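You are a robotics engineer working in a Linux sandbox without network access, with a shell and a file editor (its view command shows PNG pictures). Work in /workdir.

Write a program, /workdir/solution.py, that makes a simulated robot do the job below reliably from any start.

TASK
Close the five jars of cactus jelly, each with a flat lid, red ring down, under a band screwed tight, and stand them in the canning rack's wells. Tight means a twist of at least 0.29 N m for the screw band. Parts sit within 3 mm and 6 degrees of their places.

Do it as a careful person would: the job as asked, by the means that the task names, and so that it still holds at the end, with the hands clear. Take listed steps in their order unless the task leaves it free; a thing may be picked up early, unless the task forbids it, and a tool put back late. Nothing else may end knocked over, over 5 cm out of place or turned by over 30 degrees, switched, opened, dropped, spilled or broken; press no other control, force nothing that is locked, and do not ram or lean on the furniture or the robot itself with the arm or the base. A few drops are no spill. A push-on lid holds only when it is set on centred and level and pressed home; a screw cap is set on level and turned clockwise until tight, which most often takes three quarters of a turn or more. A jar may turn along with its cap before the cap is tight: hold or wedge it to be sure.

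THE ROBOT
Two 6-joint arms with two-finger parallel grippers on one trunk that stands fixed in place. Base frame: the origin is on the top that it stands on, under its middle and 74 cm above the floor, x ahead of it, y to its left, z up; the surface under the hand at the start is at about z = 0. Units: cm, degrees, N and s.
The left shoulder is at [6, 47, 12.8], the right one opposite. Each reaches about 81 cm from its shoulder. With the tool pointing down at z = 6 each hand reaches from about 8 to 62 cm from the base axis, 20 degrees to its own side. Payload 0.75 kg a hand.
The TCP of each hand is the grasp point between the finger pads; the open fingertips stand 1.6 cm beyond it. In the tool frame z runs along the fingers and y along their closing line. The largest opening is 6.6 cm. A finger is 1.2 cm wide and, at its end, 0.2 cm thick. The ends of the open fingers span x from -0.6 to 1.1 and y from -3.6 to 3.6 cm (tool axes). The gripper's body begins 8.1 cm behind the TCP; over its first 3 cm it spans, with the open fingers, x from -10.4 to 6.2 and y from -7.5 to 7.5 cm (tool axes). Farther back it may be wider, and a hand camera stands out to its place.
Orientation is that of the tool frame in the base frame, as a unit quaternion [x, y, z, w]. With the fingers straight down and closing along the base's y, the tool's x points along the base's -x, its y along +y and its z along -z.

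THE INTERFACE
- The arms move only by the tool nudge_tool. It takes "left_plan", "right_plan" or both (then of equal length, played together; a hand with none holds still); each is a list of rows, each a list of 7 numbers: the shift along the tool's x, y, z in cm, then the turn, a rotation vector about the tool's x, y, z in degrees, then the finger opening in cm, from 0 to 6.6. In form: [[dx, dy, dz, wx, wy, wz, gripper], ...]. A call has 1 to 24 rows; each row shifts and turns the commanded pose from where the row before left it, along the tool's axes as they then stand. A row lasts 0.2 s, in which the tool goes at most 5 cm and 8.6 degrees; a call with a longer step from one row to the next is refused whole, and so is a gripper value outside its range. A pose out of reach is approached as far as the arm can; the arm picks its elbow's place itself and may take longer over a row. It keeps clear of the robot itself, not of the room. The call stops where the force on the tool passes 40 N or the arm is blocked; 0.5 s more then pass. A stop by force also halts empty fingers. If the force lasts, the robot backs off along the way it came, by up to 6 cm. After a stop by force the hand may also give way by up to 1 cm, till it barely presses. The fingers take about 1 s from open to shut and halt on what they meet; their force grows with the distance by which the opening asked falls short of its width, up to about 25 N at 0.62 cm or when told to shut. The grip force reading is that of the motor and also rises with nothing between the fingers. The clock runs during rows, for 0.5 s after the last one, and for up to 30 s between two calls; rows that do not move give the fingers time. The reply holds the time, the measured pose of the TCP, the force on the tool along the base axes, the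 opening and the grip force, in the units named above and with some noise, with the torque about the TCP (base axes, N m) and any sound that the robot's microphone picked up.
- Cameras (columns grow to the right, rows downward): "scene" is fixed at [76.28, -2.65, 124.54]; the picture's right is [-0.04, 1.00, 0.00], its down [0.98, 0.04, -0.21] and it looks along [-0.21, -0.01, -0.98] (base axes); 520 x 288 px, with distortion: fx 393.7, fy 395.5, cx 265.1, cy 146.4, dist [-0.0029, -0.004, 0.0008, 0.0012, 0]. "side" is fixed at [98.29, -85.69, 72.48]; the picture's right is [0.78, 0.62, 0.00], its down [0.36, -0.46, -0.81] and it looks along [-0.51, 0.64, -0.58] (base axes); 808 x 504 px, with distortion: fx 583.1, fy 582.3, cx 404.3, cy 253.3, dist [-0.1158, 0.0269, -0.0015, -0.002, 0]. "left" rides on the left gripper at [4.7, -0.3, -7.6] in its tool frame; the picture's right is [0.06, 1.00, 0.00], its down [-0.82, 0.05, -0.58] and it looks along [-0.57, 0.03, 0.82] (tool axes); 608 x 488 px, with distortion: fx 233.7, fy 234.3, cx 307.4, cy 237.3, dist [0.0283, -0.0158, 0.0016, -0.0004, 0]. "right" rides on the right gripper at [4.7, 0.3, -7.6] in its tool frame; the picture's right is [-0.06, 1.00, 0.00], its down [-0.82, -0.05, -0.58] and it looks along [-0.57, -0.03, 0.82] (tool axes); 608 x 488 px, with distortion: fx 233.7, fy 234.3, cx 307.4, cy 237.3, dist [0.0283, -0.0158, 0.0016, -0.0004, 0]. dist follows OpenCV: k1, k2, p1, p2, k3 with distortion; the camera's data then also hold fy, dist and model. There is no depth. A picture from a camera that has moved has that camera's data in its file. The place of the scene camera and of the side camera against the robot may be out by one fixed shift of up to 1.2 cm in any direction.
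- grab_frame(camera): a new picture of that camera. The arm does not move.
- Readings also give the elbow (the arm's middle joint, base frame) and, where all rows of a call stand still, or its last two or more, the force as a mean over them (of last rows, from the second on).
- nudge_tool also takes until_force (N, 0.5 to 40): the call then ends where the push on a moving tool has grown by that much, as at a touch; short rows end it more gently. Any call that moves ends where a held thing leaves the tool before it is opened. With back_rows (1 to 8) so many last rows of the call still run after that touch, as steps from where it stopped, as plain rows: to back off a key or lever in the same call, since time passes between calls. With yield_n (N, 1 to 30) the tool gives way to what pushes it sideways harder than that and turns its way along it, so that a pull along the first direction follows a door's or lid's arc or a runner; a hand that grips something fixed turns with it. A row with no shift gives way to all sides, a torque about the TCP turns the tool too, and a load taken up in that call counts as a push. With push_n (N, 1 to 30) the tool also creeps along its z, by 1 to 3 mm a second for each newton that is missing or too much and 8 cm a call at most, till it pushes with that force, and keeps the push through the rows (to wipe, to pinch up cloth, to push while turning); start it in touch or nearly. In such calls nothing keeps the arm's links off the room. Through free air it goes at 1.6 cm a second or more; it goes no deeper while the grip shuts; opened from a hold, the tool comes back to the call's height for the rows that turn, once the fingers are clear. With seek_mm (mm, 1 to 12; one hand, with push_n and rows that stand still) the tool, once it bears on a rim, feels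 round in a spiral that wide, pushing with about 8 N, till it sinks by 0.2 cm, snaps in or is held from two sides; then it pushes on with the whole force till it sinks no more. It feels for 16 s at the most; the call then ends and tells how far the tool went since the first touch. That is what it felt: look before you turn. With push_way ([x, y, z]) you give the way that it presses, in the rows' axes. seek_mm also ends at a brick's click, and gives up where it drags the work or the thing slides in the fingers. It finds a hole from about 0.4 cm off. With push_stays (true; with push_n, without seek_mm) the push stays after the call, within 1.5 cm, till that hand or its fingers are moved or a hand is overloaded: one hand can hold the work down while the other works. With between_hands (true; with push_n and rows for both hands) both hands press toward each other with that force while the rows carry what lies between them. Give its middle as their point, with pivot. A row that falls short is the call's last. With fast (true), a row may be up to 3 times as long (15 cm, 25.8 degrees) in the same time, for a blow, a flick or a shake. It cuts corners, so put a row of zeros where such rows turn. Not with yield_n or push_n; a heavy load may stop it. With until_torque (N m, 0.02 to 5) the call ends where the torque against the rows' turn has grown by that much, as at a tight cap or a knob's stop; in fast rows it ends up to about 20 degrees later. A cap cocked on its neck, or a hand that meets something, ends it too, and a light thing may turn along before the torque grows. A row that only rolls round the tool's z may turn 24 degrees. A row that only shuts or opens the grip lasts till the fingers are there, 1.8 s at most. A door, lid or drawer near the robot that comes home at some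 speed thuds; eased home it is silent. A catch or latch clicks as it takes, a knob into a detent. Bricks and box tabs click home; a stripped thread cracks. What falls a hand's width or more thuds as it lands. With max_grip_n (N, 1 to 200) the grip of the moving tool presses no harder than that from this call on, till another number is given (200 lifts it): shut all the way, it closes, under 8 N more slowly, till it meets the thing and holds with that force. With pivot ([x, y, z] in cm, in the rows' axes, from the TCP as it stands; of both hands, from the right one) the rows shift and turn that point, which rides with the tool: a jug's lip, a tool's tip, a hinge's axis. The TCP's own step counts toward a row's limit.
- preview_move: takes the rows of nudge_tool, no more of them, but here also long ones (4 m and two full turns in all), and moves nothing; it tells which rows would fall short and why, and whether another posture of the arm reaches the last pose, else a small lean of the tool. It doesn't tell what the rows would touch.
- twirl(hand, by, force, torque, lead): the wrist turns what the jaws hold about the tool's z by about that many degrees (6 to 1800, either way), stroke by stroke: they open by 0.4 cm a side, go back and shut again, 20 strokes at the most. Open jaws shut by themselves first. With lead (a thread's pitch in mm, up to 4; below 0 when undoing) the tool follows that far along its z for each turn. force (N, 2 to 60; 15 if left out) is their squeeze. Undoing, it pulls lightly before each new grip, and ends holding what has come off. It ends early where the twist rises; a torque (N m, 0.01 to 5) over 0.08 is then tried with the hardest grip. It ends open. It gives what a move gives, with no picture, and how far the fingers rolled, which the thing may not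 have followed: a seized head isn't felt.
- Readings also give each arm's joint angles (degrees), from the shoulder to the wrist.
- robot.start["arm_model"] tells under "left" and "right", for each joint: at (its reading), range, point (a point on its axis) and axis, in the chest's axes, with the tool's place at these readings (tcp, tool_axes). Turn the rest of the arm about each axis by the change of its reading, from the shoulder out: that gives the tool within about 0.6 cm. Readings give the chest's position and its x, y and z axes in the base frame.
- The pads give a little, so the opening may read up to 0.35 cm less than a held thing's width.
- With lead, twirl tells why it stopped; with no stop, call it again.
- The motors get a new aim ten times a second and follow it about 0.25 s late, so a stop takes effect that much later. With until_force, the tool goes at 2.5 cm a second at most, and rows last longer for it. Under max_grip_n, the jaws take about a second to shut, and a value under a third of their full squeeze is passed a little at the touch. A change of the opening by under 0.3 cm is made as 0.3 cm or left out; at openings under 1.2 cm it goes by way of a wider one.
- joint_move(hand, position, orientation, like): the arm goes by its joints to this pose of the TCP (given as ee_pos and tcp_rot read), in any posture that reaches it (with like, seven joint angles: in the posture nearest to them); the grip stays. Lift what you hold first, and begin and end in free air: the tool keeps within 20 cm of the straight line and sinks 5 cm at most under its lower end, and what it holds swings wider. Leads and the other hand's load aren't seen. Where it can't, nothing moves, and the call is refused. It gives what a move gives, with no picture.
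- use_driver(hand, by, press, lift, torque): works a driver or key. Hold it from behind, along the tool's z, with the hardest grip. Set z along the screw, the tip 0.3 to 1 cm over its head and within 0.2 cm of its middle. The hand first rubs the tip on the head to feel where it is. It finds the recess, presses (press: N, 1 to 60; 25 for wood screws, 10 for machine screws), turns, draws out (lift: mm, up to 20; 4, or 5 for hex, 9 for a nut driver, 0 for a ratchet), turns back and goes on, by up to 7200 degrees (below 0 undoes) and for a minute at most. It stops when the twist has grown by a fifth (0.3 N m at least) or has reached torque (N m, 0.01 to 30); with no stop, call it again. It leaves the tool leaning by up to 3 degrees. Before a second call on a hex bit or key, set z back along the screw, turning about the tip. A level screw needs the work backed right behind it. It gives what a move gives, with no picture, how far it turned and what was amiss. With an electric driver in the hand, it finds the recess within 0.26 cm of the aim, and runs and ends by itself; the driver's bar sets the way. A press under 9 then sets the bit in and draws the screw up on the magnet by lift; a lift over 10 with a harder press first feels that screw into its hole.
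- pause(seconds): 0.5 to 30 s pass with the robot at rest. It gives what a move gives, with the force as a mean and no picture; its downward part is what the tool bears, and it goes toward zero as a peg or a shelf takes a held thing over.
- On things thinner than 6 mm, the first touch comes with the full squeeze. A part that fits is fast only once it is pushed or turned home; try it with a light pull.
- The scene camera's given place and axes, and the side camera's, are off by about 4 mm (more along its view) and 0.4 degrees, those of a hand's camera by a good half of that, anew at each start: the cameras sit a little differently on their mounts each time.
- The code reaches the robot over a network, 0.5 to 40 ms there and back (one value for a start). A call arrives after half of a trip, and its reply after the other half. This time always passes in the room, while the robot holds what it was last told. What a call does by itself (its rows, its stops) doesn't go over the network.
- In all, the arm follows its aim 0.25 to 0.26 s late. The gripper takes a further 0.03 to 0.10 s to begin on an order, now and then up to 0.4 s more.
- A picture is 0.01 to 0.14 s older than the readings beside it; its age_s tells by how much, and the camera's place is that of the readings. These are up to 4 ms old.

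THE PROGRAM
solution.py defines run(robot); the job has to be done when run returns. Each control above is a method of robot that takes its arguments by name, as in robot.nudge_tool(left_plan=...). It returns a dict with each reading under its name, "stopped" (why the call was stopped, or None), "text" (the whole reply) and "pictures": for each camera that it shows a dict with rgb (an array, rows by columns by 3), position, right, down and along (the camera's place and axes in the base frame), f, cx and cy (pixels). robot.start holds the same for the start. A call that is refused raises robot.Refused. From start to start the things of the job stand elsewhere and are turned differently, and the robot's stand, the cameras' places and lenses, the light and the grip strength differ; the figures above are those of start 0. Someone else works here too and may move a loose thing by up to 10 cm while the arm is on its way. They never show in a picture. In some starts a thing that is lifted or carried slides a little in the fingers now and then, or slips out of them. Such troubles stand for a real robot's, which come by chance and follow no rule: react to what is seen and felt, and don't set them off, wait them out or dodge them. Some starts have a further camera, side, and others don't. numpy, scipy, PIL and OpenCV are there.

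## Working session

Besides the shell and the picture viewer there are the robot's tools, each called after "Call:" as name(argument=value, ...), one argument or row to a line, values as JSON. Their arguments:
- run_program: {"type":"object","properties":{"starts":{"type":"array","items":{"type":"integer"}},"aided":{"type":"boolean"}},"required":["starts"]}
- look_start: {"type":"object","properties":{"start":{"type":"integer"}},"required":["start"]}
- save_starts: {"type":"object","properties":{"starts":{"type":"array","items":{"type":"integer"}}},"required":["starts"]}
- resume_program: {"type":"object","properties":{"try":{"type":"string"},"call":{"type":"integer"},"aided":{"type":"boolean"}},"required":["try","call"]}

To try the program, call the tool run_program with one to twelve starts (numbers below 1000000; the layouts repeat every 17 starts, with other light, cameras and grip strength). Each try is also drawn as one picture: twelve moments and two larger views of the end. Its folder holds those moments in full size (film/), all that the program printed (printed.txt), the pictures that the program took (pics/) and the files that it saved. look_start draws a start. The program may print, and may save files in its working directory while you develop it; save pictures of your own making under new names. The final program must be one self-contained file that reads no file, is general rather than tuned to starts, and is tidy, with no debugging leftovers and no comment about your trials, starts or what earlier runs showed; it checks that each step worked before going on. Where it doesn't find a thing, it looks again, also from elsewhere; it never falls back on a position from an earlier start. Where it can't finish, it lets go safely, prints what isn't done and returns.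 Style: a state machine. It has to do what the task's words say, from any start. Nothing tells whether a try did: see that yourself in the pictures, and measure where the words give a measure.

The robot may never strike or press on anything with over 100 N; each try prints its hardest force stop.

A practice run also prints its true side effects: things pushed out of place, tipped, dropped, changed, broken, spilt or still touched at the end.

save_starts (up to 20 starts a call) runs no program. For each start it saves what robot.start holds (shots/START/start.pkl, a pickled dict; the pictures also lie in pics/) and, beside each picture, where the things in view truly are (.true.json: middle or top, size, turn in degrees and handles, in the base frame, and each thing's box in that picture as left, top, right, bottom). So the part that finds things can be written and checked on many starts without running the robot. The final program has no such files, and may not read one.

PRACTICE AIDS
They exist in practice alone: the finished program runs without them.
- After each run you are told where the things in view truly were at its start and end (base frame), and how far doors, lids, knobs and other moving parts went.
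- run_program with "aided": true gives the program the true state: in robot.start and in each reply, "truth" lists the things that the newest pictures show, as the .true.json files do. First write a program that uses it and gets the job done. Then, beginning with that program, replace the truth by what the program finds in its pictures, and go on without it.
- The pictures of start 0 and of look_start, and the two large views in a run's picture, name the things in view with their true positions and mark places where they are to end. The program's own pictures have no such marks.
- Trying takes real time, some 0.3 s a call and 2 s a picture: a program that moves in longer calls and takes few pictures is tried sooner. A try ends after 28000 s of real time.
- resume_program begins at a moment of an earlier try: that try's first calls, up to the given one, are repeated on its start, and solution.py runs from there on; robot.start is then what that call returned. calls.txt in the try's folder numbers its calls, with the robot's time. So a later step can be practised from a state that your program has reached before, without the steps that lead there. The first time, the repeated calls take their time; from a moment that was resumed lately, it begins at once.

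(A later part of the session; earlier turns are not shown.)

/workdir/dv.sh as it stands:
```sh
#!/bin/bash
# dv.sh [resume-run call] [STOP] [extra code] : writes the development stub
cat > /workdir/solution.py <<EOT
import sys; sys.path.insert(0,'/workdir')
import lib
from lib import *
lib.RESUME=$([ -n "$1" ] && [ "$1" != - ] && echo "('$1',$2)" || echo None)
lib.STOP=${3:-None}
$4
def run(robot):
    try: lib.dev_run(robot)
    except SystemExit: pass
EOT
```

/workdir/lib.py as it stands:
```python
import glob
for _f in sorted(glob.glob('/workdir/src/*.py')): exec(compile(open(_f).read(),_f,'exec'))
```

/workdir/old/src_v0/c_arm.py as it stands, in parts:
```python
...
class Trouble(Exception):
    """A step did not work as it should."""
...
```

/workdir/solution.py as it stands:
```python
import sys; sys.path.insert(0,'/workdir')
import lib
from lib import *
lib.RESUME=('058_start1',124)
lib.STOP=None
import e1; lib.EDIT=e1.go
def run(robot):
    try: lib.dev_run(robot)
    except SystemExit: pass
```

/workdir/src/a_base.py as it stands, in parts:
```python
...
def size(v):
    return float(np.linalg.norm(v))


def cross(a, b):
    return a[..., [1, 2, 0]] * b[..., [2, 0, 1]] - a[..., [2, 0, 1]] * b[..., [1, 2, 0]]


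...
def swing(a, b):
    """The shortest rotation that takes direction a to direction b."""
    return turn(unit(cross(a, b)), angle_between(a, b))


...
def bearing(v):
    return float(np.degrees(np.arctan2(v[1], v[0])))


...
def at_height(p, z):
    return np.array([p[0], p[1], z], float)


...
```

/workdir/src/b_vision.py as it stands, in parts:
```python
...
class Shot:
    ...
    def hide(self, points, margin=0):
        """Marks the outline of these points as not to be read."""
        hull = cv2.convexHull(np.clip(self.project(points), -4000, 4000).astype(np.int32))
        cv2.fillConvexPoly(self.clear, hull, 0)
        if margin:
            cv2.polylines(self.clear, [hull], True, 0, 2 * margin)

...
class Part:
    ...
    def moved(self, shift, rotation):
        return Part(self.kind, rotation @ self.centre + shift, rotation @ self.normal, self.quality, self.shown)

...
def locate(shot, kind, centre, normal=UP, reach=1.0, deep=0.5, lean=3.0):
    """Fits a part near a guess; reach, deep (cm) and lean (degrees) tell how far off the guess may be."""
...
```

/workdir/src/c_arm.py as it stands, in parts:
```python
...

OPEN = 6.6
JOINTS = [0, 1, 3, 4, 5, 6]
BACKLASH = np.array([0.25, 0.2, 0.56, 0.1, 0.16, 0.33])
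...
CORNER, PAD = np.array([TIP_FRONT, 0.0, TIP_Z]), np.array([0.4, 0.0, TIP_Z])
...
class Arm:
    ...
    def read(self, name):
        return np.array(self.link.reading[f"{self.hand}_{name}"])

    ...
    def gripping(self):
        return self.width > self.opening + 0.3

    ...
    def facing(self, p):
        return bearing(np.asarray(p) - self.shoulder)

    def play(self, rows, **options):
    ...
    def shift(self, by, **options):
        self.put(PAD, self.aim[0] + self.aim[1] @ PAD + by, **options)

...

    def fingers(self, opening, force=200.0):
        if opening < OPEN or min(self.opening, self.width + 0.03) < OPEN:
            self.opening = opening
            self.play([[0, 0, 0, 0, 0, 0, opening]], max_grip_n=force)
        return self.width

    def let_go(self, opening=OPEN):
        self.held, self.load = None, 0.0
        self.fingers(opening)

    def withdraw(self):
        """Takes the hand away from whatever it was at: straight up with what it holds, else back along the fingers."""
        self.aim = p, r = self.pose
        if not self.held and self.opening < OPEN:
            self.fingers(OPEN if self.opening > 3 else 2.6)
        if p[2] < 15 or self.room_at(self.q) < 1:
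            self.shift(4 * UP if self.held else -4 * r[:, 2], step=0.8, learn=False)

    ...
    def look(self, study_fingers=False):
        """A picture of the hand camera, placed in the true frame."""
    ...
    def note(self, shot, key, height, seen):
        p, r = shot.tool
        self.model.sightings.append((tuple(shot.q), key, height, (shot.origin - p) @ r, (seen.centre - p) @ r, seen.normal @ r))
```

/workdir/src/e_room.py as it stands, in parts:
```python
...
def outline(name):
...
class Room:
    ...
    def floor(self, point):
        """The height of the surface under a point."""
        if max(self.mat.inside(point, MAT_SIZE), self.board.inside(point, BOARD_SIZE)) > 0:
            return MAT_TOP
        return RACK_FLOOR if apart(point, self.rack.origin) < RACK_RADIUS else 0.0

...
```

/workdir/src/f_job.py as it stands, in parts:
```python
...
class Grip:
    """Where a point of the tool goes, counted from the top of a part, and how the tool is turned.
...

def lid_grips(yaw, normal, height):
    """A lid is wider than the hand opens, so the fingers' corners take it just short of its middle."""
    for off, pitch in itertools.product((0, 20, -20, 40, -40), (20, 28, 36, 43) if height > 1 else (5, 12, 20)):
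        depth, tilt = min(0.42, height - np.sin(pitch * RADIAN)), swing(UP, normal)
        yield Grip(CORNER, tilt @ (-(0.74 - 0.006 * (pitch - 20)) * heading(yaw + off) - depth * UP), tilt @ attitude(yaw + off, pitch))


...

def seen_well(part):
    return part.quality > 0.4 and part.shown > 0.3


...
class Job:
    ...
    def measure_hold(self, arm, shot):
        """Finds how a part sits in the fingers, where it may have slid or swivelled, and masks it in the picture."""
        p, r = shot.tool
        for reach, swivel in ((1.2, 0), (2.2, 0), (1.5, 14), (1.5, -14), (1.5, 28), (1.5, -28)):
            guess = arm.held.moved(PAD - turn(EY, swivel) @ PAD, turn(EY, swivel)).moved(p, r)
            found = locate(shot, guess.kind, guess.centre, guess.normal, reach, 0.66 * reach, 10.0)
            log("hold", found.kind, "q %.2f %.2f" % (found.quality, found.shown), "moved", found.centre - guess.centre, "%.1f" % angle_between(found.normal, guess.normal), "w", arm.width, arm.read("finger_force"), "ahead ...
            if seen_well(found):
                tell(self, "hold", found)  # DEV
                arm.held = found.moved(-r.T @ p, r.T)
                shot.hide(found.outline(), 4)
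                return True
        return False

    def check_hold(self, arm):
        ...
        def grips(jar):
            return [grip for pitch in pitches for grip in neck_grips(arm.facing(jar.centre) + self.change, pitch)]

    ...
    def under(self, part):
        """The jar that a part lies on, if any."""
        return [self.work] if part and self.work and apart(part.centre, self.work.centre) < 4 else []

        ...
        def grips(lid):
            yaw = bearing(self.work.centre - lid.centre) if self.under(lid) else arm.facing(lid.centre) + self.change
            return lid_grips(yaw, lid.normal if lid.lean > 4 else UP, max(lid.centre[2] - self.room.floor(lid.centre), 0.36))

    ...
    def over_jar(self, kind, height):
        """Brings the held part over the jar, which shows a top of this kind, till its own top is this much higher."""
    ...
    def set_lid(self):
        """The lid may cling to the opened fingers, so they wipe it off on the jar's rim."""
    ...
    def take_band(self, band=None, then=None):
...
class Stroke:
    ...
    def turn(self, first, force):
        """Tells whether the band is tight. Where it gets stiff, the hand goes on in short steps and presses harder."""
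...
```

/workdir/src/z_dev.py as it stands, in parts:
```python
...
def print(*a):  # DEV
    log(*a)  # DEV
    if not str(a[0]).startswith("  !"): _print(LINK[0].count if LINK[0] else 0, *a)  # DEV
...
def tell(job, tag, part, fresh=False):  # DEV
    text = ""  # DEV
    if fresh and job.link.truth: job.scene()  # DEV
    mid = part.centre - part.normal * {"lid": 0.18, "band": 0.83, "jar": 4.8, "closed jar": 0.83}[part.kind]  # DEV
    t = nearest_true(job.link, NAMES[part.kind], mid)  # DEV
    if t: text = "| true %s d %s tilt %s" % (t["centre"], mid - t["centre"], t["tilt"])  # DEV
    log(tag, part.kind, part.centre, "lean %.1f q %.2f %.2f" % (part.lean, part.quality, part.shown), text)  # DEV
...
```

```bash
cd /workdir && python3 - <<'E'
s=open('src/f_job.py').read()
h=''.join(s.splitlines(True)[:330])[:16000]
print(len(h), h.count('\n'))
E
sed -n 255,520p src/f_job.py
```

```text
16000 294
        if gap < 0:
            raise Trouble(f"the {arm.hand} hand has no room to take the next part" if tried else "a part is missing")
        return part, grip

    def jar_in(self, well):
        return Part("closed jar", at_height(wells_of(self.room.rack)[well], RACK_FLOOR + CLOSED_HEIGHT))

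    def waiting_jars(self):
        """The open jars in the order in which they are taken: those that crowd the rack go first."""
        return sorted(self.loose("jar"), key=lambda jar: apart(jar.centre, self.room.rack.origin))

    def gaps_round(self, jar):
        """By arm and pitch, the room in each grip on a closed jar: to the card, each well's jar and each waiting jar."""
        others, tables = [*map(self.jar_in, range(WELLS)), *self.waiting_jars()], {}
        for arm, pitch in itertools.product((self.left, self.right), BODY_PITCHES):
            table = [np.full(1 + len(others), -np.inf)]
            for grip in body_grips(arm.facing(jar.centre), pitch, apart(jar.centre, self.room.rack.origin) < RACK_RADIUS):
                postures = [arm.posture(grip.point, jar.centre + stop, grip.r) for stop in grip.stops]
                if all(q is not None for q in postures):
                    points = np.vstack([arm.bulk(q) for q in postures])
                    gaps = [self.room.card_distance(points), *(other.distance(points).min() + 0.4 for other in others)]
                    table.append(np.minimum(gaps, 0.12 * (min(q[2] for q in postures) - 22)))
            tables[arm, pitch] = np.array(table)
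        return tables

    def best_order(self, spot, at_wells):
        """The least crowded way to fill the free wells from a spot: its cost, and the first well, arm and pitch."""
        at_spot, options = self.gaps_round(Part("closed jar", spot + CLOSED_HEIGHT * UP)), []
        waiting = 1 + WELLS + np.arange(len(self.waiting_jars()))[0 if self.work else 1:]

        @cache
        def cheapest(well, filled):
            standing = [0, *(1 + k for k in (*self.stowed, *filled)), *waiting[len(filled):]]
            costs = {way: sum(crowding(tables[way][:, standing].min(1).max()) for tables in (at_spot, at_wells[well])) for way in at_spot}
            way = min(costs, key=costs.get)
            return costs[way], well, *way

        for order in itertools.permutations(set(range(WELLS)) - set(self.stowed)):
            steps = [cheapest(well, frozenset(order[:n])) for n, well in enumerate(order)]
            options.append((sum(step[0] for step in steps), *steps[0][1:]))
        return min(options, key=lambda option: option[0])

    def gaps_in_rack(self):
        return {well: self.gaps_round(self.jar_in(well)) for well in range(WELLS) if well not in self.stowed}

    def room_to_deliver(self, arm, spot, pitch):
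        jar = Part("jar", spot + JAR_HEIGHT * UP)
        return max(self.room_for(arm, jar, grip, self.room.parts) for grip in neck_grips(arm.facing(spot), pitch)[:5])

    def station_cost(self, spot, at_wells):
        if self.left.posture(PAD, spot + 17 * UP, attitude(self.left.facing(spot))) is None:
            return np.inf
        lids = sorted(apart(lid.centre, spot) for lid in self.loose("lid")) + [np.inf] * 2
        gaps = [2 * (lids[0] - 6.5), lids[1] - 10.5, max(self.room_to_deliver(self.right, spot, pitch) for pitch in (40, 50))]
        return self.best_order(spot, at_wells)[0] + crowding(np.array(gaps)).sum() + 0.1 * len(self.bands_near(spot))

    def bands_near(self, spot):
        return [band for band in self.loose("band") if apart(band.centre, spot) < 8.5]

    def free_spot(self):
        """The spot of the mat with the most room round it."""
        spots = self.room.mat.world(box(*np.outer(np.array(MAT_SIZE) / 2 - 4.6, [-1, 1]), (MAT_TOP, MAT_TOP)))
        others = [self.station, self.station + 2 * EY, *(part.centre for part in self.room.parts)]
        return max(spots, key=lambda spot: min(11.0, *(apart(spot, at) for at in others))
                   - 0.03 * abs(apart(spot, self.left.shoulder) - 42))

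    def carrying_attitude(self, arm, place):
        """The tool's axes for setting down what it holds, from the side that has room; level, if it can be held so."""
        r = arm.pose[1] if arm.held.kind == "closed jar" else levelled(arm.pose[1], arm.held)
        yaw = arm.facing(place) - bearing(cross(r[:, 1], UP))
        top = place + BULK[arm.held.kind][1] * UP
        held, arm.held = arm.held, None
        gaps = {off: arm.room_at(arm.posture(held.centre, top, turn(UP, yaw + off) @ r), [self.work]) for off in (*YAWS, 40, -40)}
        arm.held = held
        return turn(UP, yaw + max(gaps, key=lambda off: min(gaps[off], BERTH))) @ r

    # ------------------------------------------------------------ getting ready

    def survey(self):
        for arm in (self.right, self.left):
            arm.park()
        self.room.fit(self.scene())
        self.join_frames({arm: self.calibrate(arm) for arm in self.arms})
        for arm in self.arms:
            self.search(arm)
        return self.choose_station

    def choose_station(self):
        """The jars are closed near the corner of the mat that both hands reach; the mat keeps them from turning."""
        corner = np.array([3.8, 3.8, 0.0]) - np.array([*MAT_SIZE, 0.0]) / 2
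        spots = [self.room.mat.world(corner + [x, y, MAT_TOP]) for x in (0, 1.5, 3.5, 6) for y in (0, 2)]
        self.station = min(spots, key=partial(self.station_cost, at_wells=self.gaps_in_rack()))
        log("station", self.station, len(self.room.parts))  # DEV
        return self.next_step

    def next_step(self):
        """Goes on with the jar in work, or else makes room for the next one and fetches it."""
        if self.work:
            return self.inspect_station
        if len(self.stowed) == WELLS or not self.loose("jar"):
            return self.finish
        if self.left.held and self.left.held.kind == "band":
            return self.put_aside
        for band in self.bands_near(self.station):
            if not self.left.held:
                return partial(self.take_band, band, self.put_aside)
        crowded = any(apart(lid.centre, self.station) < 14 for lid in self.loose("lid"))
        return self.take_lid if crowded and not self.left.held else self.take_jar

    def set_down(self, arm, spot):
        """Stands what an arm holds on a spot and draws the hand away. Gives the part as it then stands."""
        def top(r):
            return spot - UP * ((np.vstack([arm.held.outline(), FINGER]) - arm.held.centre) @ r[2]).min()

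        kind, r = arm.held.kind, self.carrying_attitude(arm, spot)
        arm.travel(arm.held.centre, top(r) + 3 * UP, r)
        if self.measure_hold(arm, arm.look()) and kind != "closed jar":
            r = levelled(r, arm.held)
        arm.put(arm.held.centre, top(r) + 0.6 * UP, r, step=0.8, exact=0.2)
        arm.put(arm.held.centre, top(r) + (0.1 - 0.09 * arm.load) * UP, step=0.25, learn=False)
        if arm.load:
            arm.load = 0.0
            arm.shift(0.1 * UP, learn=False)
        arm.let_go(2.2 if kind == "band" else OPEN)
        if kind != "band":
            arm.shift(2.5 * cross(UP, r[:, 1]), step=0.6, learn=False)
        arm.shift(-4 * r[:, 2])
        return Part(kind, spot + BULK[kind][1] * UP)

    def put_aside(self):
        self.room.learn(self.set_down(self.make_way_for(self.left), self.free_spot()))
        return self.next_step

    # ------------------------------------------------------------ the open jar

    def take_jar(self):
        arm = self.make_way_for(self.right)
        rooms = {pitch: min(self.room_to_deliver(arm, self.station, pitch), BERTH) for pitch in (40, 45, 35, 50, 55, 60)}
        pitches = sorted(rooms, key=lambda pitch: -rooms[pitch])[:3]

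        def grips(jar):
            return [grip for pitch in pitches for grip in neck_grips(arm.facing(jar.centre) + self.change, pitch)]

        arm.fingers(OPEN)
        jar = self.best_grip(arm, self.waiting_jars(), grips)[0]
        shot = arm.view(jar.centre, 18, 22, yaw=self.change)
        self.notice(shot, ("jar",))
        jar, grip = self.best_grip(arm, [self.examine(shot, self.room.at(jar))], grips)
        arm.travel(PAD, jar.centre + grip.offset - 3 * grip.ahead + 3 * UP, grip.r)
        jar = self.examine(arm.look(), jar, 1.2)
        arm.put(PAD, jar.centre + grip.offset - 2 * grip.ahead, step=1.0, exact=0.08)
        arm.put(PAD, jar.centre + grip.offset, step=0.5)
        if not 6.1 < arm.fingers(5.6) < 6.57:
            raise Trouble("the fingers have missed the jar's neck")
        self.room.forget(jar)
        arm.hold(Part("jar", jar.centre), JAR_WEIGHT)
        arm.shift(3 * UP, step=1.0)
        self.check_hold(arm)
        return partial(self.bring_jar, arm)

    def bring_jar(self, arm):
        closed = arm.held.kind == "closed jar"
        self.set_down(arm, self.station)
        self.work = self.room.learn(Work(self.station + JAR_HEIGHT * UP, closed))
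        self.setbacks *= closed
        return self.inspect_station

    # ------------------------------------------------------------ closing it

    def inspect_station(self):
        """Sees how far the jar in work has got, and whether the last part sits right."""
        arm, jar = self.make_way_for(self.left), self.work
        if not arm.held:
            arm.fingers(OPEN)
        top, shot = self.top_of_work(arm)
        off, rise = apart(top.centre, jar.centre), top.centre[2] - jar.centre[2]
        if KINDS.index(top.kind) > KINDS.index(jar.top):
            self.setbacks = 0
        jar.top, held = top.kind, arm.held and arm.held.kind
        if top.kind == "jar":
            jar.centre = top.centre
            return {None: self.take_lid, "lid": self.set_lid}.get(held, self.put_aside)
        if top.kind == "lid":
            if off > 3 or rise < 0.3 and off < 0.8:
                jar.centre, off = at_height(top.centre, jar.centre[2]), 0.0
            if off < 0.3 and top.lean < 4:
                return {None: self.take_band, "band": self.set_band}.get(held, self.put_aside)
            return self.put_aside if held else partial(self.take_lid, top)
        if held:
            return self.put_aside
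        bare = colour_shares(shot, top.centre, top.normal, [0.6, 1.4, 2.1])[0] > 0.3
        if not jar.strokes and (bare or top.lean > 6 or 0.8 < off < 3):
            return partial(self.take_band, top)
        jar.centre = at_height(top.centre, jar.centre[2])
        return self.take_closed_jar if jar.tight and rise < 0.75 else partial(self.tighten, top)

    def choose(self, kind, part, grips):
        """The given part, or else the loose one nearest to the station, and a grip on it."""
        self.make_way_for(self.left).fingers(OPEN)
        if part is None and not self.loose(kind):
            self.search(self.left)
        parts = [part] if part else sorted(self.loose(kind), key=lambda part: apart(part.centre, self.station))
        return self.best_grip(self.left, parts, grips, self.under(part))

    def under(self, part):
        """The jar that a part lies on, if any."""
        return [self.work] if part and self.work and apart(part.centre, self.work.centre) < 4 else []

    def recheck(self, part, reach=2.5):
        """Looks at a lid or band from where the hand is. One that lies on the jar is not a loose part."""
        shot = self.left.look()
        if self.under(part):
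            found = locate(shot, part.kind, part.centre, part.normal, 1.2, 0.8, 8.0)
            return found if seen_well(found) else part
        return self.examine(shot, part, reach)

    def take_lid(self, lid=None):
        def grips(lid):
            yaw = bearing(self.work.centre - lid.centre) if self.under(lid) else arm.facing(lid.centre) + self.change
            return lid_grips(yaw, lid.normal if lid.lean > 4 else UP, max(lid.centre[2] - self.room.floor(lid.centre), 0.36))

        arm = self.left
        lid, grip = self.choose("lid", lid, grips)
        arm.travel(CORNER, lid.centre - 1.5 * grip.ahead + 3.4 * UP, grip.r)
        lid = self.recheck(lid)
        grip = self.best_grip(arm, [lid], grips, self.under(lid))[1]
        arm.put(CORNER, lid.centre + grip.offset - 1.2 * grip.ahead, grip.r, step=1.2, exact=0.07)
        lid = self.recheck(lid, 1.2)
        arm.put(CORNER, lid.centre + grip.offset, step=0.4, exact=0.1)
        if not 6.2 < arm.fingers(5.7, 6.0) < 6.6:
            log("w", arm.width)  # DEV
            raise Trouble("the fingers have missed the lid")
        self.room.forget(lid)
        arm.hold(lid)
        arm.shift(3 * UP, step=1.0)
        self.check_hold(arm)
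        return self.set_lid if self.work else self.next_step

    def over_jar(self, kind, height):
        """Brings the held part over the jar, which shows a top of this kind, till its own top is this much higher."""
        arm, top = self.left, self.work.centre
        r = self.carrying_attitude(arm, top)
        arm.travel(arm.held.centre, top + (height() + 3.0) * UP + 1.5 * cross(r[:, 1], UP), r, exact=0.2)
        found = locate(self.check_hold(arm), kind, top, UP, 1.0, 0.4, 2.0)
        log("under it", found.centre - top, "q %.2f %.2f" % (found.quality, found.shown))  # DEV
        if not seen_well(found):
            raise Trouble("the jar is not where it was")
        self.work.centre = top = at_height(found.centre, top[2])
        arm.put(arm.held.centre, top + (height() + 1.0) * UP, levelled(arm.aim[1], arm.held), step=1.0, exact=0.06)
        arm.put(arm.held.centre, top + height() * UP, step=0.35, exact=0.06)

    def set_lid(self):
        """The lid may cling to the opened fingers, so they wipe it off on the jar's rim."""
        arm = self.left
        self.over_jar("jar", lambda: (arm.held.centre - CORNER) @ arm.held.normal + 0.17)
        lid, back = arm.held, cross(UP, arm.aim[1][:, 1])
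        arm.let_go()
        arm.shift(-0.5 * UP, step=0.2, learn=False)
        arm.shift(0.5 * back - 0.3 * UP, step=0.15, learn=False)
        arm.shift(1.0 * back, step=0.4, learn=False)
        arm.shift(3.5 * UP)
        shot = arm.look()
        guess = lid.moved(*shot.tool)
        clinging = locate(shot, "lid", guess.centre, guess.normal, 0.8, 0.5, 10.0)
        if seen_well(clinging) and size(clinging.centre - guess.centre) < 1.2:
            arm.fingers(5.7, 6.0)
```

```bash
cd /workdir && sed -n 520,780p src/f_job.py
```

```text
            arm.fingers(5.7, 6.0)
            arm.hold(clinging)
            raise Trouble("the lid has stayed in the fingers")
        return self.inspect_station

    def take_band(self, band=None, then=None):
        def grips(band):
            return band_grips(arm.facing(band.centre) + self.change, band.normal)

        arm = self.left
        band, grip = self.choose("band", band, grips)
        arm.travel(CORNER, band.centre + 4.5 * UP + grip.ahead, grip.r)
        band = self.recheck(band)
        arm.opening = 2.6
        grip = self.best_grip(arm, [band], grips, self.under(band))[1]
        arm.travel(PAD, band.centre + grip.offset + 2 * band.normal, grip.r, (band, *self.under(band)), exact=0.12)
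        arm.put(PAD, band.centre + grip.offset, step=0.6, exact=0.08)
        if not 0.4 < arm.fingers(0.0) < 1.3:
            log("w", arm.width)  # DEV
            raise Trouble("the fingers have missed the band's wall")
        self.room.forget(band)
        arm.hold(band)
        arm.shift(3 * UP, step=1.0)
        self.check_hold(arm)
        return then or (self.inspect_station if self.under(band) else self.set_band)

    def set_band(self):
        arm = self.left
        self.over_jar("lid", lambda: 1.2)
        arm.let_go(2.0)
        arm.shift(3 * UP, step=1.0)
        return self.inspect_station

    def tighten(self, band):
        """One stroke of the wrist, with the fingertips pressed on the band's flange."""
        jar = self.work
        if jar.strokes > 7:
            raise Trouble("the band does not get tight")
        stroke = Stroke(self.left, band, self.free_twists)
        stroke.press()
        jar.strokes += 1
        jar.tight = stroke.turn(jar.strokes == 1, 28.0 if jar.strokes < 4 else 32.0)
        return self.inspect_station

    # ------------------------------------------------------------ standing it in the rack

    def take_closed_jar(self):
        cost, well, arm, pitch = self.best_order(self.work.foot, self.gaps_in_rack())
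        log("plan", "%.2f" % cost, well, arm.hand, pitch)  # DEV
        self.make_way_for(arm).fingers(OPEN)
        self.check_rack(arm, well)
        band = locate(arm.view(self.work.centre, 17, 40), "band", self.work.centre + (CLOSED_HEIGHT - JAR_HEIGHT) * UP, UP, 2.5, 0.8, 2.0)
        tell(self, "closed", band)  # DEV
        if not seen_well(band):
            raise Trouble("the closed jar is not where it was")
        jar, grip = self.best_grip(arm, [Part("closed jar", band.centre)], lambda jar: body_grips(
            arm.facing(jar.centre), pitch), (self.work, self.room.rack), BERTH)
        at, aside = jar.centre + grip.offset, grip.r[:, 1]
        arm.travel(CORNER, at - 3.5 * grip.ahead + 2 * UP, grip.r, [self.work])
        arm.put(CORNER, at - 1.5 * grip.ahead, step=1.0, exact=0.08)
        seen = locate(arm.look(), "closed jar", jar.centre, UP, 0.8, 0.5, 2.0); log("side", seen.centre - jar.centre, seen.normal, seen.quality, seen.shown)  # DEV
        arm.put(CORNER, at, step=0.3)
        edge, tip = jar.foot + BULK["jar"][0] * grip.ahead, turn(aside, HANGING_LEAN)
        arm.put(CORNER, edge + turn(aside, HANGING_LEAN + 3) @ (at - edge), step=0.25, learn=False)
        if not 6.4 < arm.fingers(5.7) < 6.6:
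            log("w", arm.width)  # DEV
            raise Trouble("the fingers have missed the closed jar")
        self.room.forget(self.work)
        self.work = None
        arm.hold(jar.moved(edge - tip @ edge, tip), JAR_WEIGHT)
        arm.shift(0.8 * UP, step=0.4)
        self.check_hold(arm)
        return partial(self.stow, arm, well, pitch)

    def check_rack(self, arm, well):
        """Measures the rack from where the hand will come to this well; if it has been moved, finds it again."""
        room, free = self.room, [k for k in range(WELLS) if k not in self.stowed]
        shot = arm.view(wells_of(room.rack)[well], 19, 35, yaw=self.change)
        for jar in self.stowed.values():
            shot.hide(jar.outline(), 3)
        wells = wells_in(shot, room.rack, free)
        if well not in wells:
            self.move_rack(find_rack(arm.view(at_height(room.rack.origin, WELL_HEIGHT), 30, 20), room.rack, 11.0))
            raise Trouble("the well is not where it was")
        before = wells_of(room.rack)[well]  # DEV
        self.move_rack(rack_through({k: ring.centre for k, ring in wells.items()},
                                    [ring.quality * (2 if k == well else 1) for k, ring in wells.items()], room.rack))
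        log("well", well, wells_of(room.rack)[well], "moved", wells_of(room.rack)[well] - before, "own", wells[well].centre - wells_of(room.rack)[well], {k: round(float(w.quality), 2) for k, w in wells.items()})  # DEV

    def move_rack(self, rack):
        self.room.rack = rack
        for well, jar in self.stowed.items():
            jar.centre = self.jar_in(well).centre

    def stow(self, arm, well, pitch):
        """The jar goes into its ring leaning as it hangs, and is righted as it sinks."""
        ring = wells_of(self.room.rack)[well]
        held, arm.held = arm.held, None
        grip = self.best_grip(arm, [self.jar_in(well)], lambda jar: body_grips(arm.facing(ring), pitch, True), [self.room.rack])[1]
        arm.held, ahead, aside = held, grip.ahead, grip.r[:, 1]

        def pose(depth, lean):
            """Below the entry lean the hand turns no further: the ring swivels the jar between the fingers."""
            axis, r = turn(aside, max(lean, ENTRY_LEAN)) @ UP, grip.r
            r = swing(r @ arm.held.normal, axis) @ r
            return CORNER, ring + turn(aside, min(lean - ENTRY_LEAN, 0)) @ (r @ (CORNER - arm.held.foot) - depth * axis), r

        arm.travel(*pose(-4.0, HANGING_LEAN - 2))
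        shot = self.check_hold(arm)
        seen = locate(shot, "well", ring, UP, 0.8, 0.5, 1.0); log("ring", seen.centre - ring, "%.2f %.2f" % (seen.quality, seen.shown))  # DEV
        arm.put(*pose(-1.3, ENTRY_LEAN), step=0.7, spin_step=1.5, exact=0.07)
        self.check_hold(arm)
        log("foot", arm.carried.foot - ring)  # DEV
        arm.put(*pose(1.2, ENTRY_LEAN), step=0.4, learn=False)
        log("F", arm.read("contact_force"))  # DEV
        self.check_hold(arm)
        log("foot", arm.carried.foot - ring)  # DEV
        if arm.carried.foot[2] > ring[2] - 0.3 or apart(arm.carried.foot, ring) > 1.2:
            raise Trouble("the jar has not gone into its ring")
        arm.put(*pose(2.2, ENTRY_LEAN / 2), step=0.3, learn=False)
        arm.load = 0.0
        arm.put(*pose(2.8, 1.0), step=0.3, learn=False)
        tell(self, "down", arm.carried, True); log("F", arm.read("contact_force"))  # DEV
        arm.let_go()
        self.work = self.room.learn(Work(at_height(ring, RACK_FLOOR + JAR_HEIGHT), closed=True))
        arm.shift(-1.0 * ahead - 0.3 * UP, step=0.3, learn=False)
        arm.shift(-2.0 * ahead + 1.0 * UP, step=0.7)
        return self.inspect_closed_jar

    def inspect_closed_jar(self):
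        """Sees whether the closed jar stands in a well, where it was let go; then looks over the station for the next."""
        band = self.top_of_work(self.busy)[0]
        self.work.centre = band.centre - (CLOSED_HEIGHT - JAR_HEIGHT) * UP
        for well in range(WELLS):
            gap = band.centre - self.jar_in(well).centre
            if size(gap[:2]) < 1.0 and abs(gap[2]) < 0.5 and band.lean < 6:
                self.stowed[well] = self.room.learn(self.jar_in(well))
                self.work, self.setbacks = None, 0
                if len(self.stowed) < WELLS:
                    self.notice(self.busy.view(self.station, 26, 20), ("lid", "band"))
                return self.next_step
        if band.lean > 6:
            raise Trouble("the closed jar stands askew")
        return self.take_closed_jar

    # ------------------------------------------------------------ troubles, and the end

    def recover(self, trouble):
        print("Trouble:", trouble)
        self.troubles, self.setbacks = self.troubles + 1, self.setbacks + 1
        if HALT: return None  # DEV
        if self.troubles > MOST_TROUBLES + 3 or self.setbacks > MOST_SETBACKS + 3:
            for arm in self.arms:
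                arm.release()
            return self.report
        return self.regroup

    def regroup(self):
        """Gets the hands clear, finds out what they still hold, and picks the job up from there."""
        for arm in self.arms:
            if arm.held and not arm.gripping:
                if arm.held.kind == "closed jar":
                    foot = arm.carried.foot
                    self.work = self.room.learn(Work(at_height(foot, self.room.floor(foot) + JAR_HEIGHT), closed=True))
                arm.held, arm.load = None, 0.0
            arm.withdraw()
        given_up = self.troubles > MOST_TROUBLES or self.setbacks > MOST_SETBACKS
        for arm in self.arms:
            if arm.load:
                return partial(self.bring_jar, arm)
        if self.left.held and (given_up or self.setbacks > 3):
            return self.put_aside
        if given_up:
            return self.finish
        if self.station is None:
            return self.survey
        return self.inspect_closed_jar if self.work and self.work.tight else self.take_stock

    def take_stock(self):
        if self.work:
            self.work.top = self.top_of_work(self.make_way_for(self.left))[0].kind
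        for arm in self.arms:
            self.search(arm)
        return self.next_step

    def finish(self):
        if self.left.held:
            self.put_aside()
        for arm in (self.busy, *self.arms):
            arm.park()
        return self.report

    def report(self):
        undone = WELLS - len(self.stowed)
        print(f"Not done: {undone} of the jars do not stand closed in the rack." if undone else "All jars stand closed in the rack.")


class Stroke:
    """Turns a band by friction: the open fingertips press on its flange while the wrist rolls."""

    FIRST, LAST, LIGHT = -162.0, 160.0, 18.0

    def __init__(self, arm, band, free_twists):
        self.arm, self.centre, self.yaw, self.free_twists = arm, band.centre, arm.facing(band.centre), free_twists
        self.roll, self.force = self.FIRST, 0.0
        self.shift, self.tilt, self.miss = np.zeros((3, 3))

    def command(self, roll, force):
        arm, r = self.arm, to_matrix(self.tilt) @ attitude(self.yaw, 0.0, roll)
        near = arm.q + np.eye(6)[5] * (self.roll - roll) * np.sign(arm.model.axes[5, 2])
        q = arm.model.solve(self.centre + self.shift - r @ PRESS_POINT, r, near, PRESS_POINT)[0]
        return q + arm.lead(q, np.array([0, 1, 1, 0, 0, 0]) * min(force / 4, 1), force)

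    def step(self, by, force):
        """Rolls on, then trims the pose by what is felt. Gives the twist against the roll."""
        arm, count = self.arm, max(2, int(abs(by) / 8) + 1)
        commands = [self.command(self.roll + by * k / count, self.force + (force - self.force) * k / count) for k in range(1, count + 1)]
        arm.send(commands + commands[-1:] * 3)
        self.roll, self.force = self.roll + by, force
        (p, r), torque = arm.pose, arm.read("ft_torque")
        self.miss = p + r @ PRESS_POINT - self.centre
        self.tilt += 0.3 * r[:, 0] * (torque @ r[:, 0])
        self.shift = np.r_[self.shift[:2] - 0.3 * self.miss[:2], self.miss[2]]
        log("  roll %4d %2d" % (self.roll, force), "e", self.miss, "F", arm.read("contact_force"), "T", torque @ r, angles(self))  # DEV
        return -float(torque @ r[:, 2])

    def press(self):
        arm, r = self.arm, attitude(self.yaw, 0.0, self.FIRST)
        arm.travel(PRESS_POINT, self.centre + 3 * UP, r, exact=0.15)
        band = locate(arm.look(), "band", self.centre, UP, 1.0, 0.5, 3.0)
        log("band", band.centre - self.centre, band.quality)  # DEV
        if not seen_well(band):
            raise Trouble("the band is not where it was")
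        self.centre = band.centre
        arm.fingers(PRESS_OPENING)
        arm.put(PRESS_POINT, self.centre + 0.6 * UP, step=0.8, exact=0.06)
        arm.put(PRESS_POINT, self.centre, step=0.2, learn=False)
        self.step(0, 8.0)
        self.step(0, self.LIGHT)

    def turn(self, first, force):
        """Tells whether the band is tight. Where it gets stiff, the hand goes on in short steps and presses harder."""
        stiff = []
        while self.roll < self.LAST and size(self.miss[:2]) < 0.65 and len(stiff) < 10:
            twist = self.step(min(10 if stiff else 30, self.LAST - self.roll), force if stiff else self.LIGHT)
            if first and self.roll < self.FIRST + 130:
                self.free_twists.append(twist)
            else:
                twist -= np.median(self.free_twists or 0.12)
                stiff = [*stiff, twist] if twist > 0.12 else []
            if len(stiff) > 3 and np.median(stiff[-4:]) > TIGHT + 0.05:
                break
        self.step(0, 0.0)
        self.arm.put(PRESS_POINT, self.centre + 3 * UP, attitude(self.yaw, 0.0, self.roll), step=1.0)
        log("twists", np.array(stiff), np.median(self.free_twists or 0.12))  # DEV
        return len(stiff) > 3 and np.median(stiff[-4:]) > TIGHT


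def run(robot):
    job = Job(robot)
    job.run(job.survey)
```

```bash
cd /workdir && cat e1.py; ls runs | tail -20; cat ld.py mont.py; for r in runs/06[01]*; do echo $r; tail -30 $r/log.txt | cut -c1-220; done
```

```text
from lib import *
def go(job):
    arm=job.left; LINK[0]=job.link
    def g(*os,move=0,**k):
        arm.opening=os[-1]; arm.play([[0,0,move*(-1)**i,0,0,0,o] for i,o in enumerate(os)],**k); a=(arm.width,float(arm.read('finger_force')))
        print('  cmd',os,move,k,a); return arm.width>6.55
    def reopen():
        for seq in ((6.1,6.6),(5.9,6.6),(5.6,6.6)):
            if arm.width>6.55: return
            g(*seq,max_grip_n=200)
    lid=min(job.loose('lid'),key=lambda p:apart(p.centre,job.station))
    yaw=arm.facing(lid.centre); r=attitude(yaw,20); ah=heading(yaw)
    for a,h,cmd,k in ((0.66,0.42,6.28,{}),(0.66,0.42,6.1,dict(max_grip_n=4)),(0.55,0.42,6.1,dict(max_grip_n=4)),(0.6,0.3,6.1,dict(max_grip_n=4))):
        arm.travel(CORNER,lid.centre-1.5*ah+3.4*UP,r)
        lid=job.examine(arm.look(),lid)
        arm.put(CORNER,lid.centre-(a+1.2)*ah-h*UP,step=1.2,exact=0.07)
        lid=job.examine(arm.look(),lid,1.2)
        arm.put(CORNER,lid.centre-a*ah-h*UP,step=0.4)
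        p,rr=arm.pose; print('try',a,h,'corner',(lid.centre-p-rr@CORNER)@np.array([ah,rr[:,1],UP]).T)
        g(cmd,**k); arm.hold(lid); arm.shift(0.6*UP,step=0.2)
        sh=arm.look(); ok=job.measure_hold(arm,sh); p,rr=arm.pose
        print('   held',ok,(arm.carried.centre-p-rr@CORNER)@np.array([ah,rr[:,1],UP]).T,'lean %.1f'%arm.carried.lean,nearest_true(job.link,'flat lid',lid.centre)['centre'])
        arm.held=None
        g(6.1,6.6,max_grip_n=4) or reopen()
        sh=arm.look(); t=nearest_true(job.link,'flat lid',lid.centre); print('   after',t['centre'],t['tilt'])
        arm.shift(-0.7*UP,step=0.2,learn=False); arm.shift(-1.5*ah,step=0.4); arm.fingers(OPEN)
    raise SystemExit
047_start3
048_start3
049_start3
050_start14
051_start3
052_start3
053_start3
054_start3
055_start3
056_start3
057_start3
058_start0
058_start1
058_start11
058_start15
058_start4
058_start7
059_start1
060_start1
061_start1
from lib import *; import builtins; print=builtins.print
import glob,json,os
def folder(run): return sorted(glob.glob('/workdir/runs/%s*'%run))[0]
def job_of(run,call=None):
    d=folder(run); calls=sorted(int(f.split('_')[-1][:-4]) for f in glob.glob(d+'/state_*.pkl'))
    return pickle.load(open(d+'/state_%d.pkl'%(calls[-1] if call is None else call),'rb'))[0]
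def shots_of(run,job=None):
    """count -> shot"""
    d=folder(run); out={}
    pics=[f for f in sorted(glob.glob(d+'/pics/*.png'),key=lambda f:int(os.path.basename(f).split('_')[0])) if not os.path.basename(f).startswith('000_')]
    grabs=[int(l.split()[0]) for l in open(d+'/calls.txt') if 'grab_frame' in l][-len(pics):]
    by=dict(zip(grabs,pics))
    for count,hand,origin,axes,tool,q,width,focal,middle,dist,held in pickle.load(open(d+'/shots.pkl','rb')):
        if count not in by: continue
        f=by[count]; assert hand in f,(f,hand)
        sh=Shot(dict(rgb=cv2.imread(f)[...,::-1],position=origin,right=axes[0],down=axes[1],along=axes[2],f=focal[0],fy=focal[1],cx=middle[0],cy=middle[1],dist=dist))
        sh.tool,sh.q,sh.hand,sh.width,sh.file=tool,q,hand,width,f; sh.held=held and Part(*held)
        sh.hide_fingers(*tool,width)
        if job: getattr(job,hand).place(sh)
        out[count]=sh
    return out
def canvas(sh,zoom=1): return cv2.resize(np.ascontiguousarray(sh.image[...,::-1]).astype(np.uint8),None,fx=zoom,fy=zoom,interpolation=cv2.INTER_CUBIC)
def dots(im,sh,pts,zoom=1,col=(0,255,0)):
    for p in (sh.project(pts)+.5)*zoom-.5:
        if np.abs(p).max()<5000: cv2.circle(im,(int(p[0]*16),int(p[1]*16)),20,col,-1,8,4)
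def sheet(ims,cols,name='w/a.png'):
    H=max(i.shape[0] for i in ims);W=max(i.shape[1] for i in ims)
    out=np.zeros((H*((len(ims)+cols-1)//cols),W*cols,3),np.uint8)
    for k,i in enumerate(ims): out[k//cols*H:k//cols*H+i.shape[0],k%cols*W:k%cols*W+i.shape[1]]=i
    cv2.imwrite('/workdir/'+name,out)
import sys,glob,cv2,numpy as np
# mont.py run cols scale [crop=x0,y0,x1,y1] names...
run=sorted(glob.glob('/workdir/runs/%s*'%sys.argv[1]))[0]; cols=int(sys.argv[2]); sc=float(sys.argv[3]); names=sys.argv[4:]
crop=None
if names and names[0].startswith('crop='): crop=list(map(int,names[0][5:].split(','))); names=names[1:]
fs=[]
for n in names or ['']:
    fs+=[f for f in sorted(glob.glob(run+'/pics/*%s*.png'%n)) if n or '/000_' not in f]
ims=[]
for f in fs:
    im=cv2.imread(f)
    if crop: im=im[crop[1]:crop[3],crop[0]:crop[2]]
    im=cv2.resize(im,None,fx=sc,fy=sc,interpolation=cv2.INTER_CUBIC if sc>1 else cv2.INTER_AREA)
    cv2.putText(im,f.split('/')[-1][:-4],(3,14),0,0.5,(0,255,0),1); ims.append(im)
H=max(i.shape[0] for i in ims);W=max(i.shape[1] for i in ims)
out=np.zeros((H*((len(ims)+cols-1)//cols),W*cols,3),np.uint8)
for k,i in enumerate(ims): out[k//cols*H:k//cols*H+i.shape[0],k%cols*W:k%cols*W+i.shape[1]]=i
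cv2.imwrite('/workdir/w/a.png',out); print(len(ims),out.shape)
runs/060_start1
139   cmd (6.6,) 0 {'max_grip_n': 200} (6.48, 5.6) []
140   cmd (6.1, 6.6) 0 {'max_grip_n': 200} (6.59, 0.1) []
140 B
141   cmd (6.2,) 0 {} (6.44, 8.9) []
142   cmd (6.6,) 0 {} (6.44, 9.5) []
143   cmd (6.1, 6.6) 0 {'max_grip_n': 200} (6.59, 0.0) []
143 C
144   cmd (6.1,) 0 {} (6.4, 15.3) []
145   cmd (6.6,) 0 {} (6.59, 0.0) []
145 D
146   cmd (5.7,) 0 {'max_grip_n': 4} (6.48, 5.1) []
147   cmd (6.6,) 0 {} (6.48, 5.4) []
148   cmd (6.6,) 0 {'max_grip_n': 200} (6.48, 5.5) []
149   cmd (6.1, 6.6) 0 {'max_grip_n': 200} (6.59, 0.0) []
149 E
150   cmd (5.7,) 0 {'max_grip_n': 4} (6.44, 5.2) []
151   cmd (6.6, 6.6) 0.02 {'max_grip_n': 200} (6.44, 5.3) []
152   cmd (6.1, 6.6) 0 {'max_grip_n': 200} (6.59, 0.0) []
152 F
153   cmd (0.0,) 0 {'max_grip_n': 4} (6.42, 3.7) []
154   cmd (6.6,) 0 {'max_grip_n': 200} (6.42, 3.9) []
155   cmd (6.1, 6.6) 0 {'max_grip_n': 200} (6.59, 0.2) []
155 G
156   cmd (5.7,) 0 {'max_grip_n': 8} (6.42, 8.7) []
157   cmd (6.6,) 0 {'max_grip_n': 200} (6.59, 0.0) []
157 H
158   cmd (5.7,) 0 {'max_grip_n': 12} (6.38, 10.2) []
159   cmd (6.6,) 0 {'max_grip_n': 200} (6.59, 0.1) []
160 examine lid [52.79 15.8   2.66] lean 0.9 q 0.70 0.95 
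160 [ 0.22 -0.16  0.  ]
runs/061_start1
141 examine lid [52.68 15.96  2.65] lean 0.2 q 0.88 1.00 | true [52.4, 16.3, 2.4] d [ 0.28 -0.34  0.07] tilt 0
148 examine lid [52.71 15.94  2.63] lean 0.8 q 0.67 1.00 | true [52.4, 16.3, 2.4] d [ 0.32 -0.37  0.05] tilt 0
149 try 0.66 0.42 corner [0.65 0.01 0.28]
150   cmd (6.1,) 0 {'max_grip_n': 4} (6.46, 4.8)
152 hold lid q 0.71 0.95 moved [-0.04 -0.02  0.07] 0.3 w 6.46 5.4 ahead/up [0.62 0.36]
152 hold lid [52.68 16.01  3.21] lean 0.6 q 0.71 0.95 | true [52.4, 16.4, 3.0] d [ 0.28 -0.4   0.03] tilt 0
152    held True [0.62 0.01 0.36] lean 0.6 [52.4, 16.4, 3.0]
153   cmd (6.1, 6.6) 0 {'max_grip_n': 4} (6.46, 5.5)
154   cmd (6.1, 6.6) 0 {'max_grip_n': 200} (6.59, 0.1)
155    after [52.6, 16.4, 2.4] 0
159 examine lid [52.84 15.92  2.64] lean 0.3 q 0.86 1.00 | true [52.6, 16.3, 2.4] d [ 0.24 -0.38  0.06] tilt 0
164 examine lid [52.86 15.9   2.63] lean 0.7 q 0.72 1.00 | true [52.6, 16.3, 2.4] d [ 0.26 -0.4   0.05] tilt 0
165 try 0.55 0.42 corner [0.6  0.1  0.55]
166   cmd (6.1,) 0 {'max_grip_n': 4} (6.44, 4.6)
168 hold lid q 0.74 0.94 moved [-0.01 -0.04  0.08] 0.2 w 6.44 5.1 ahead/up [0.57 0.62]
168 hold lid [52.86 15.93  3.29] lean 0.4 q 0.74 0.94 | true [52.6, 16.3, 3.0] d [ 0.26 -0.37  0.11] tilt 0
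168    held True [0.57 0.   0.62] lean 0.4 [52.6, 16.3, 3.0]
169   cmd (6.1, 6.6) 0 {'max_grip_n': 4} (6.44, 4.6)
170   cmd (6.1, 6.6) 0 {'max_grip_n': 200} (6.59, 0.1)
171    after [52.7, 16.3, 2.4] 0
175 examine lid [52.98 15.86  2.64] lean 0.4 q 0.87 1.00 | true [52.7, 16.3, 2.4] d [ 0.28 -0.44  0.06] tilt 0
182 examine lid [52.99 15.81  2.62] lean 0.7 q 0.73 1.00 | true [52.7, 16.3, 2.4] d [ 0.29 -0.49  0.04] tilt 0
183 try 0.6 0.3 corner [ 0.67 -0.04  0.44]
184   cmd (6.1,) 0 {'max_grip_n': 4} (6.44, 4.6)
186 hold lid q 0.72 0.94 moved [0.06 0.   0.09] 0.4 w 6.44 4.1 ahead/up [0.63 0.55]
186 hold lid [53.24 15.76  3.75] lean 1.2 q 0.72 0.94 | true [53.0, 16.1, 3.5] d [ 0.24 -0.35  0.07] tilt 1
186    held True [ 0.63 -0.    0.55] lean 1.2 [53.0, 16.1, 3.5]
187   cmd (6.1, 6.6) 0 {'max_grip_n': 4} (6.44, 4.5)
188   cmd (6.1, 6.6) 0 {'max_grip_n': 200} (6.59, 0.1)
189    after [53.0, 16.1, 2.4] 0
```

```bash
cd /workdir && python3 - <<'E'
import re
def sub(f,a,b,n=1):
    s=open(f).read(); assert s.count(a)>=1,(f,a); 
    if n==1: assert s.count(a)==1,(f,a,s.count(a))
    open(f,'w').write(s.replace(a,b))
A,J='src/c_arm.py','src/f_job.py'
sub(A,"return self.width > self.opening + 0.3","return self.width > max(self.opening + 0.08, 0.3)")
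sub(A,'''    def fingers(self, opening, force=200.0):
        if opening < OPEN or min(self.opening, self.width + 0.03) < OPEN:
            self.opening = opening
            self.play([[0, 0, 0, 0, 0, 0, opening]], max_grip_n=force)
        return self.width

    def let_go(self, opening=OPEN):
        self.held, self.load = None, 0.0
        self.fingers(opening)
''','''    def fingers(self, *openings, force=200.0):
        self.opening = openings[-1]
        self.play([[0, 0, 0, 0, 0, 0, opening] for opening in openings], max_grip_n=force)
        return self.width

    def open(self):
        """The gripper leaves out small changes, so from a light grip it opens by way of a narrower aim."""
        for detour, force in (([], 200.0), ([OPEN - 0.5], 4.0), ([OPEN - 0.5], 200.0))[self.opening == LID_OPENING:]:
            if self.opening < OPEN or self.width < OPEN - 0.06 or self.read("finger_force") > 2.5:
                self.fingers(*detour, OPEN, force=force)

    def let_go(self, opening=OPEN):
        self.held, self.load = None, 0.0
        if opening < OPEN:
            self.fingers(opening)
        else:
            self.open()
''')
sub(A,"OPEN = 6.6\n","OPEN, LID_OPENING = 6.6, 6.28\n")
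sub(A,'''        if not self.held and self.opening < OPEN:
            self.fingers(OPEN if self.opening > 3 else 2.6)
''','''        if not self.held:
            self.let_go(OPEN if self.opening > 3 else 2.6)
''')
sub(J,".fingers(OPEN)",".open()",2)
sub(J,'''def lid_grips(yaw, normal, height):
    """A lid is wider than the hand opens, so the fingers' corners take it just short of its middle."""
    for off, pitch in itertools.product((0, 20, -20, 40, -40), (20, 28, 36, 43) if height > 1 else (5, 12, 20)):
        depth, tilt = min(0.42, height - np.sin(pitch * RADIAN)), swing(UP, normal)
        yield Grip(CORNER, tilt @ (-(0.74 - 0.006''','''def lid_grips(yaw, normal, height):
    """A lid is wider than the hand opens, so the fingers' corners take it just short of its middle."""
    for off, pitch in itertools.product((0, 20, -20, 40, -40), (20, 28, 36, 43, 12, 5) if height > 1 else (5, 12)):
        depth, tilt = min(0.42, height - np.sin(pitch * RADIAN)), swing(UP, normal)
        yield Grip(CORNER, tilt @ (-(0.68 - 0.006''')
sub(J,'''        def grips(lid):
            yaw = bearing(self.work.centre - lid.centre) if self.under(lid) else arm.facing(lid.centre) + self.change
            return lid_grips(yaw, lid.normal if lid.lean > 4 else UP, max(lid.centre[2] - self.room.floor(lid.centre), 0.36))
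''','''        def grips(lid):
            """A lid that lies askew on the jar is best taken from the side where it stands out."""
            normal, height = lid.normal if lid.lean > 4 else UP, max(lid.centre[2] - self.room.floor(lid.centre), 0.36)
            if self.under(lid):
                yield from lid_grips(bearing(self.work.centre - lid.centre), normal, height)
            yield from lid_grips(arm.facing(lid.centre) + self.change, normal, 0.36 if self.under(lid) else height)
''')
sub(J,'''        if not 6.2 < arm.fingers(5.7, 6.0) < 6.6:
            log("w", arm.width)  # DEV
''','''        arm.fingers(LID_OPENING)
        if not arm.gripping:
            log("w", arm.width)  # DEV
''')
sub(J,"if not 6.1 < arm.fingers(5.6) < 6.57:","if arm.fingers(5.6) < 6.1:")
sub(J,"if not 6.4 < arm.fingers(5.7) < 6.6:","if arm.fingers(5.7) < 6.3:")
s=open(J).read()
a=s.index("    def set_lid(self):"); b=s.index("    def take_band(self")
s=s[:a]+'''    def set_lid(self):
        """A lid may stay between the opened fingers; they then wipe it off on the jar's rim."""
        def hangs():
            shot = arm.look()
            guess = lid.moved(*shot.tool)
            found = locate(shot, "lid", guess.centre, guess.normal, 0.8, 0.5, 10.0)
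            return seen_well(found) and size(found.centre - guess.centre) < 1.1

        arm = self.left
        self.over_jar("jar", lambda: (arm.held.centre - CORNER) @ arm.held.normal + 0.17, short=0.08)
        lid, back = arm.held, cross(UP, arm.aim[1][:, 1])
        arm.let_go()
        arm.shift(2.0 * UP, step=0.7)
        if hangs():
            log("wipe")  # DEV
            for way in (-2.5 * UP, 0.5 * back - 0.3 * UP, back, 3.5 * UP):
                arm.shift(way, step=size(way) / 5, learn=False)
            if hangs():
                arm.fingers(LID_OPENING)
                arm.held = lid
                raise Trouble("the lid has stayed in the fingers")
        return self.inspect_station

'''+s[b:]
open(J,'w').write(s)
sub(J,'''    def over_jar(self, kind, height):''','''    def over_jar(self, kind, height, short=0.0):''')
sub(J,'''        self.work.centre = top = at_height(found.centre, top[2])
''','''        self.work.centre = at_height(found.centre, top[2])
        top = self.work.centre - short * cross(r[:, 1], UP)
''')
sub(J,'''        p, r = shot.tool
        for reach, swivel in ((1.2, 0), (2.2, 0), (1.5, 14), (1.5, -14), (1.5, 28), (1.5, -28)):
            guess = arm.held.moved(PAD - turn(EY, swivel) @ PAD, turn(EY, swivel)).moved(p, r)
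            found = locate(shot, guess.kind, guess.centre, guess.normal, reach, 0.66 * reach, 10.0)
''','''        (p, r), fits = shot.tool, []
        for reach, swivel in ((1.2, 0), (2.2, 0), (1.5, 14), (1.5, -14), (1.5, 28), (1.5, -28)):
            guess = arm.held.moved(PAD - turn(EY, swivel) @ PAD, turn(EY, swivel)).moved(p, r)
            found = locate(shot, guess.kind, guess.centre, guess.normal, reach, 0.66 * reach, 10.0)
''')
sub(J,'''            if seen_well(found):
                tell(self, "hold", found)  # DEV
                arm.held = found.moved(-r.T @ p, r.T)
                shot.hide(found.outline(), 4)
                return True
        return False
''','''            fits.append(found)
            if seen_well(found):
                break
        found = max(fits, key=lambda fit: fit.quality * (fit.shown > 0.3))
        if not seen_well(found, 0.33):
            return False
        tell(self, "hold", found)  # DEV
        arm.held = found.moved(-r.T @ p, r.T)
        shot.hide(found.outline(), 4)
        return True
''')
sub(J,'''def seen_well(part):
    return part.quality > 0.4 and''','''def seen_well(part, quality=0.4):
    return part.quality > quality and''')
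E
grep -n "fingers(" src/*.py; ./dv.sh; python3 -c "import solution"; cat solution.py
```

```text
src/b_vision.py:112:    def hide_fingers(self, position, axes, opening):
src/c_arm.py:352:    def fingers(self, *openings, force=200.0):
src/c_arm.py:361:                self.fingers(*detour, OPEN, force=force)
src/c_arm.py:366:            self.fingers(opening)
src/c_arm.py:400:        shot.hide_fingers(np.zeros(3), np.eye(3), self.width)
src/f_job.py:411:        if arm.fingers(5.6) < 6.1:
src/f_job.py:491:        arm.fingers(LID_OPENING)
src/f_job.py:533:                arm.fingers(LID_OPENING)
src/f_job.py:550:        if not 0.4 < arm.fingers(0.0) < 1.3:
src/f_job.py:597:        if arm.fingers(5.7) < 6.3:
src/f_job.py:767:        arm.fingers(PRESS_OPENING)
import sys; sys.path.insert(0,'/workdir')
import lib
from lib import *
lib.RESUME=None
lib.STOP=None

def run(robot):
    try: lib.dev_run(robot)
    except SystemExit: pass
```

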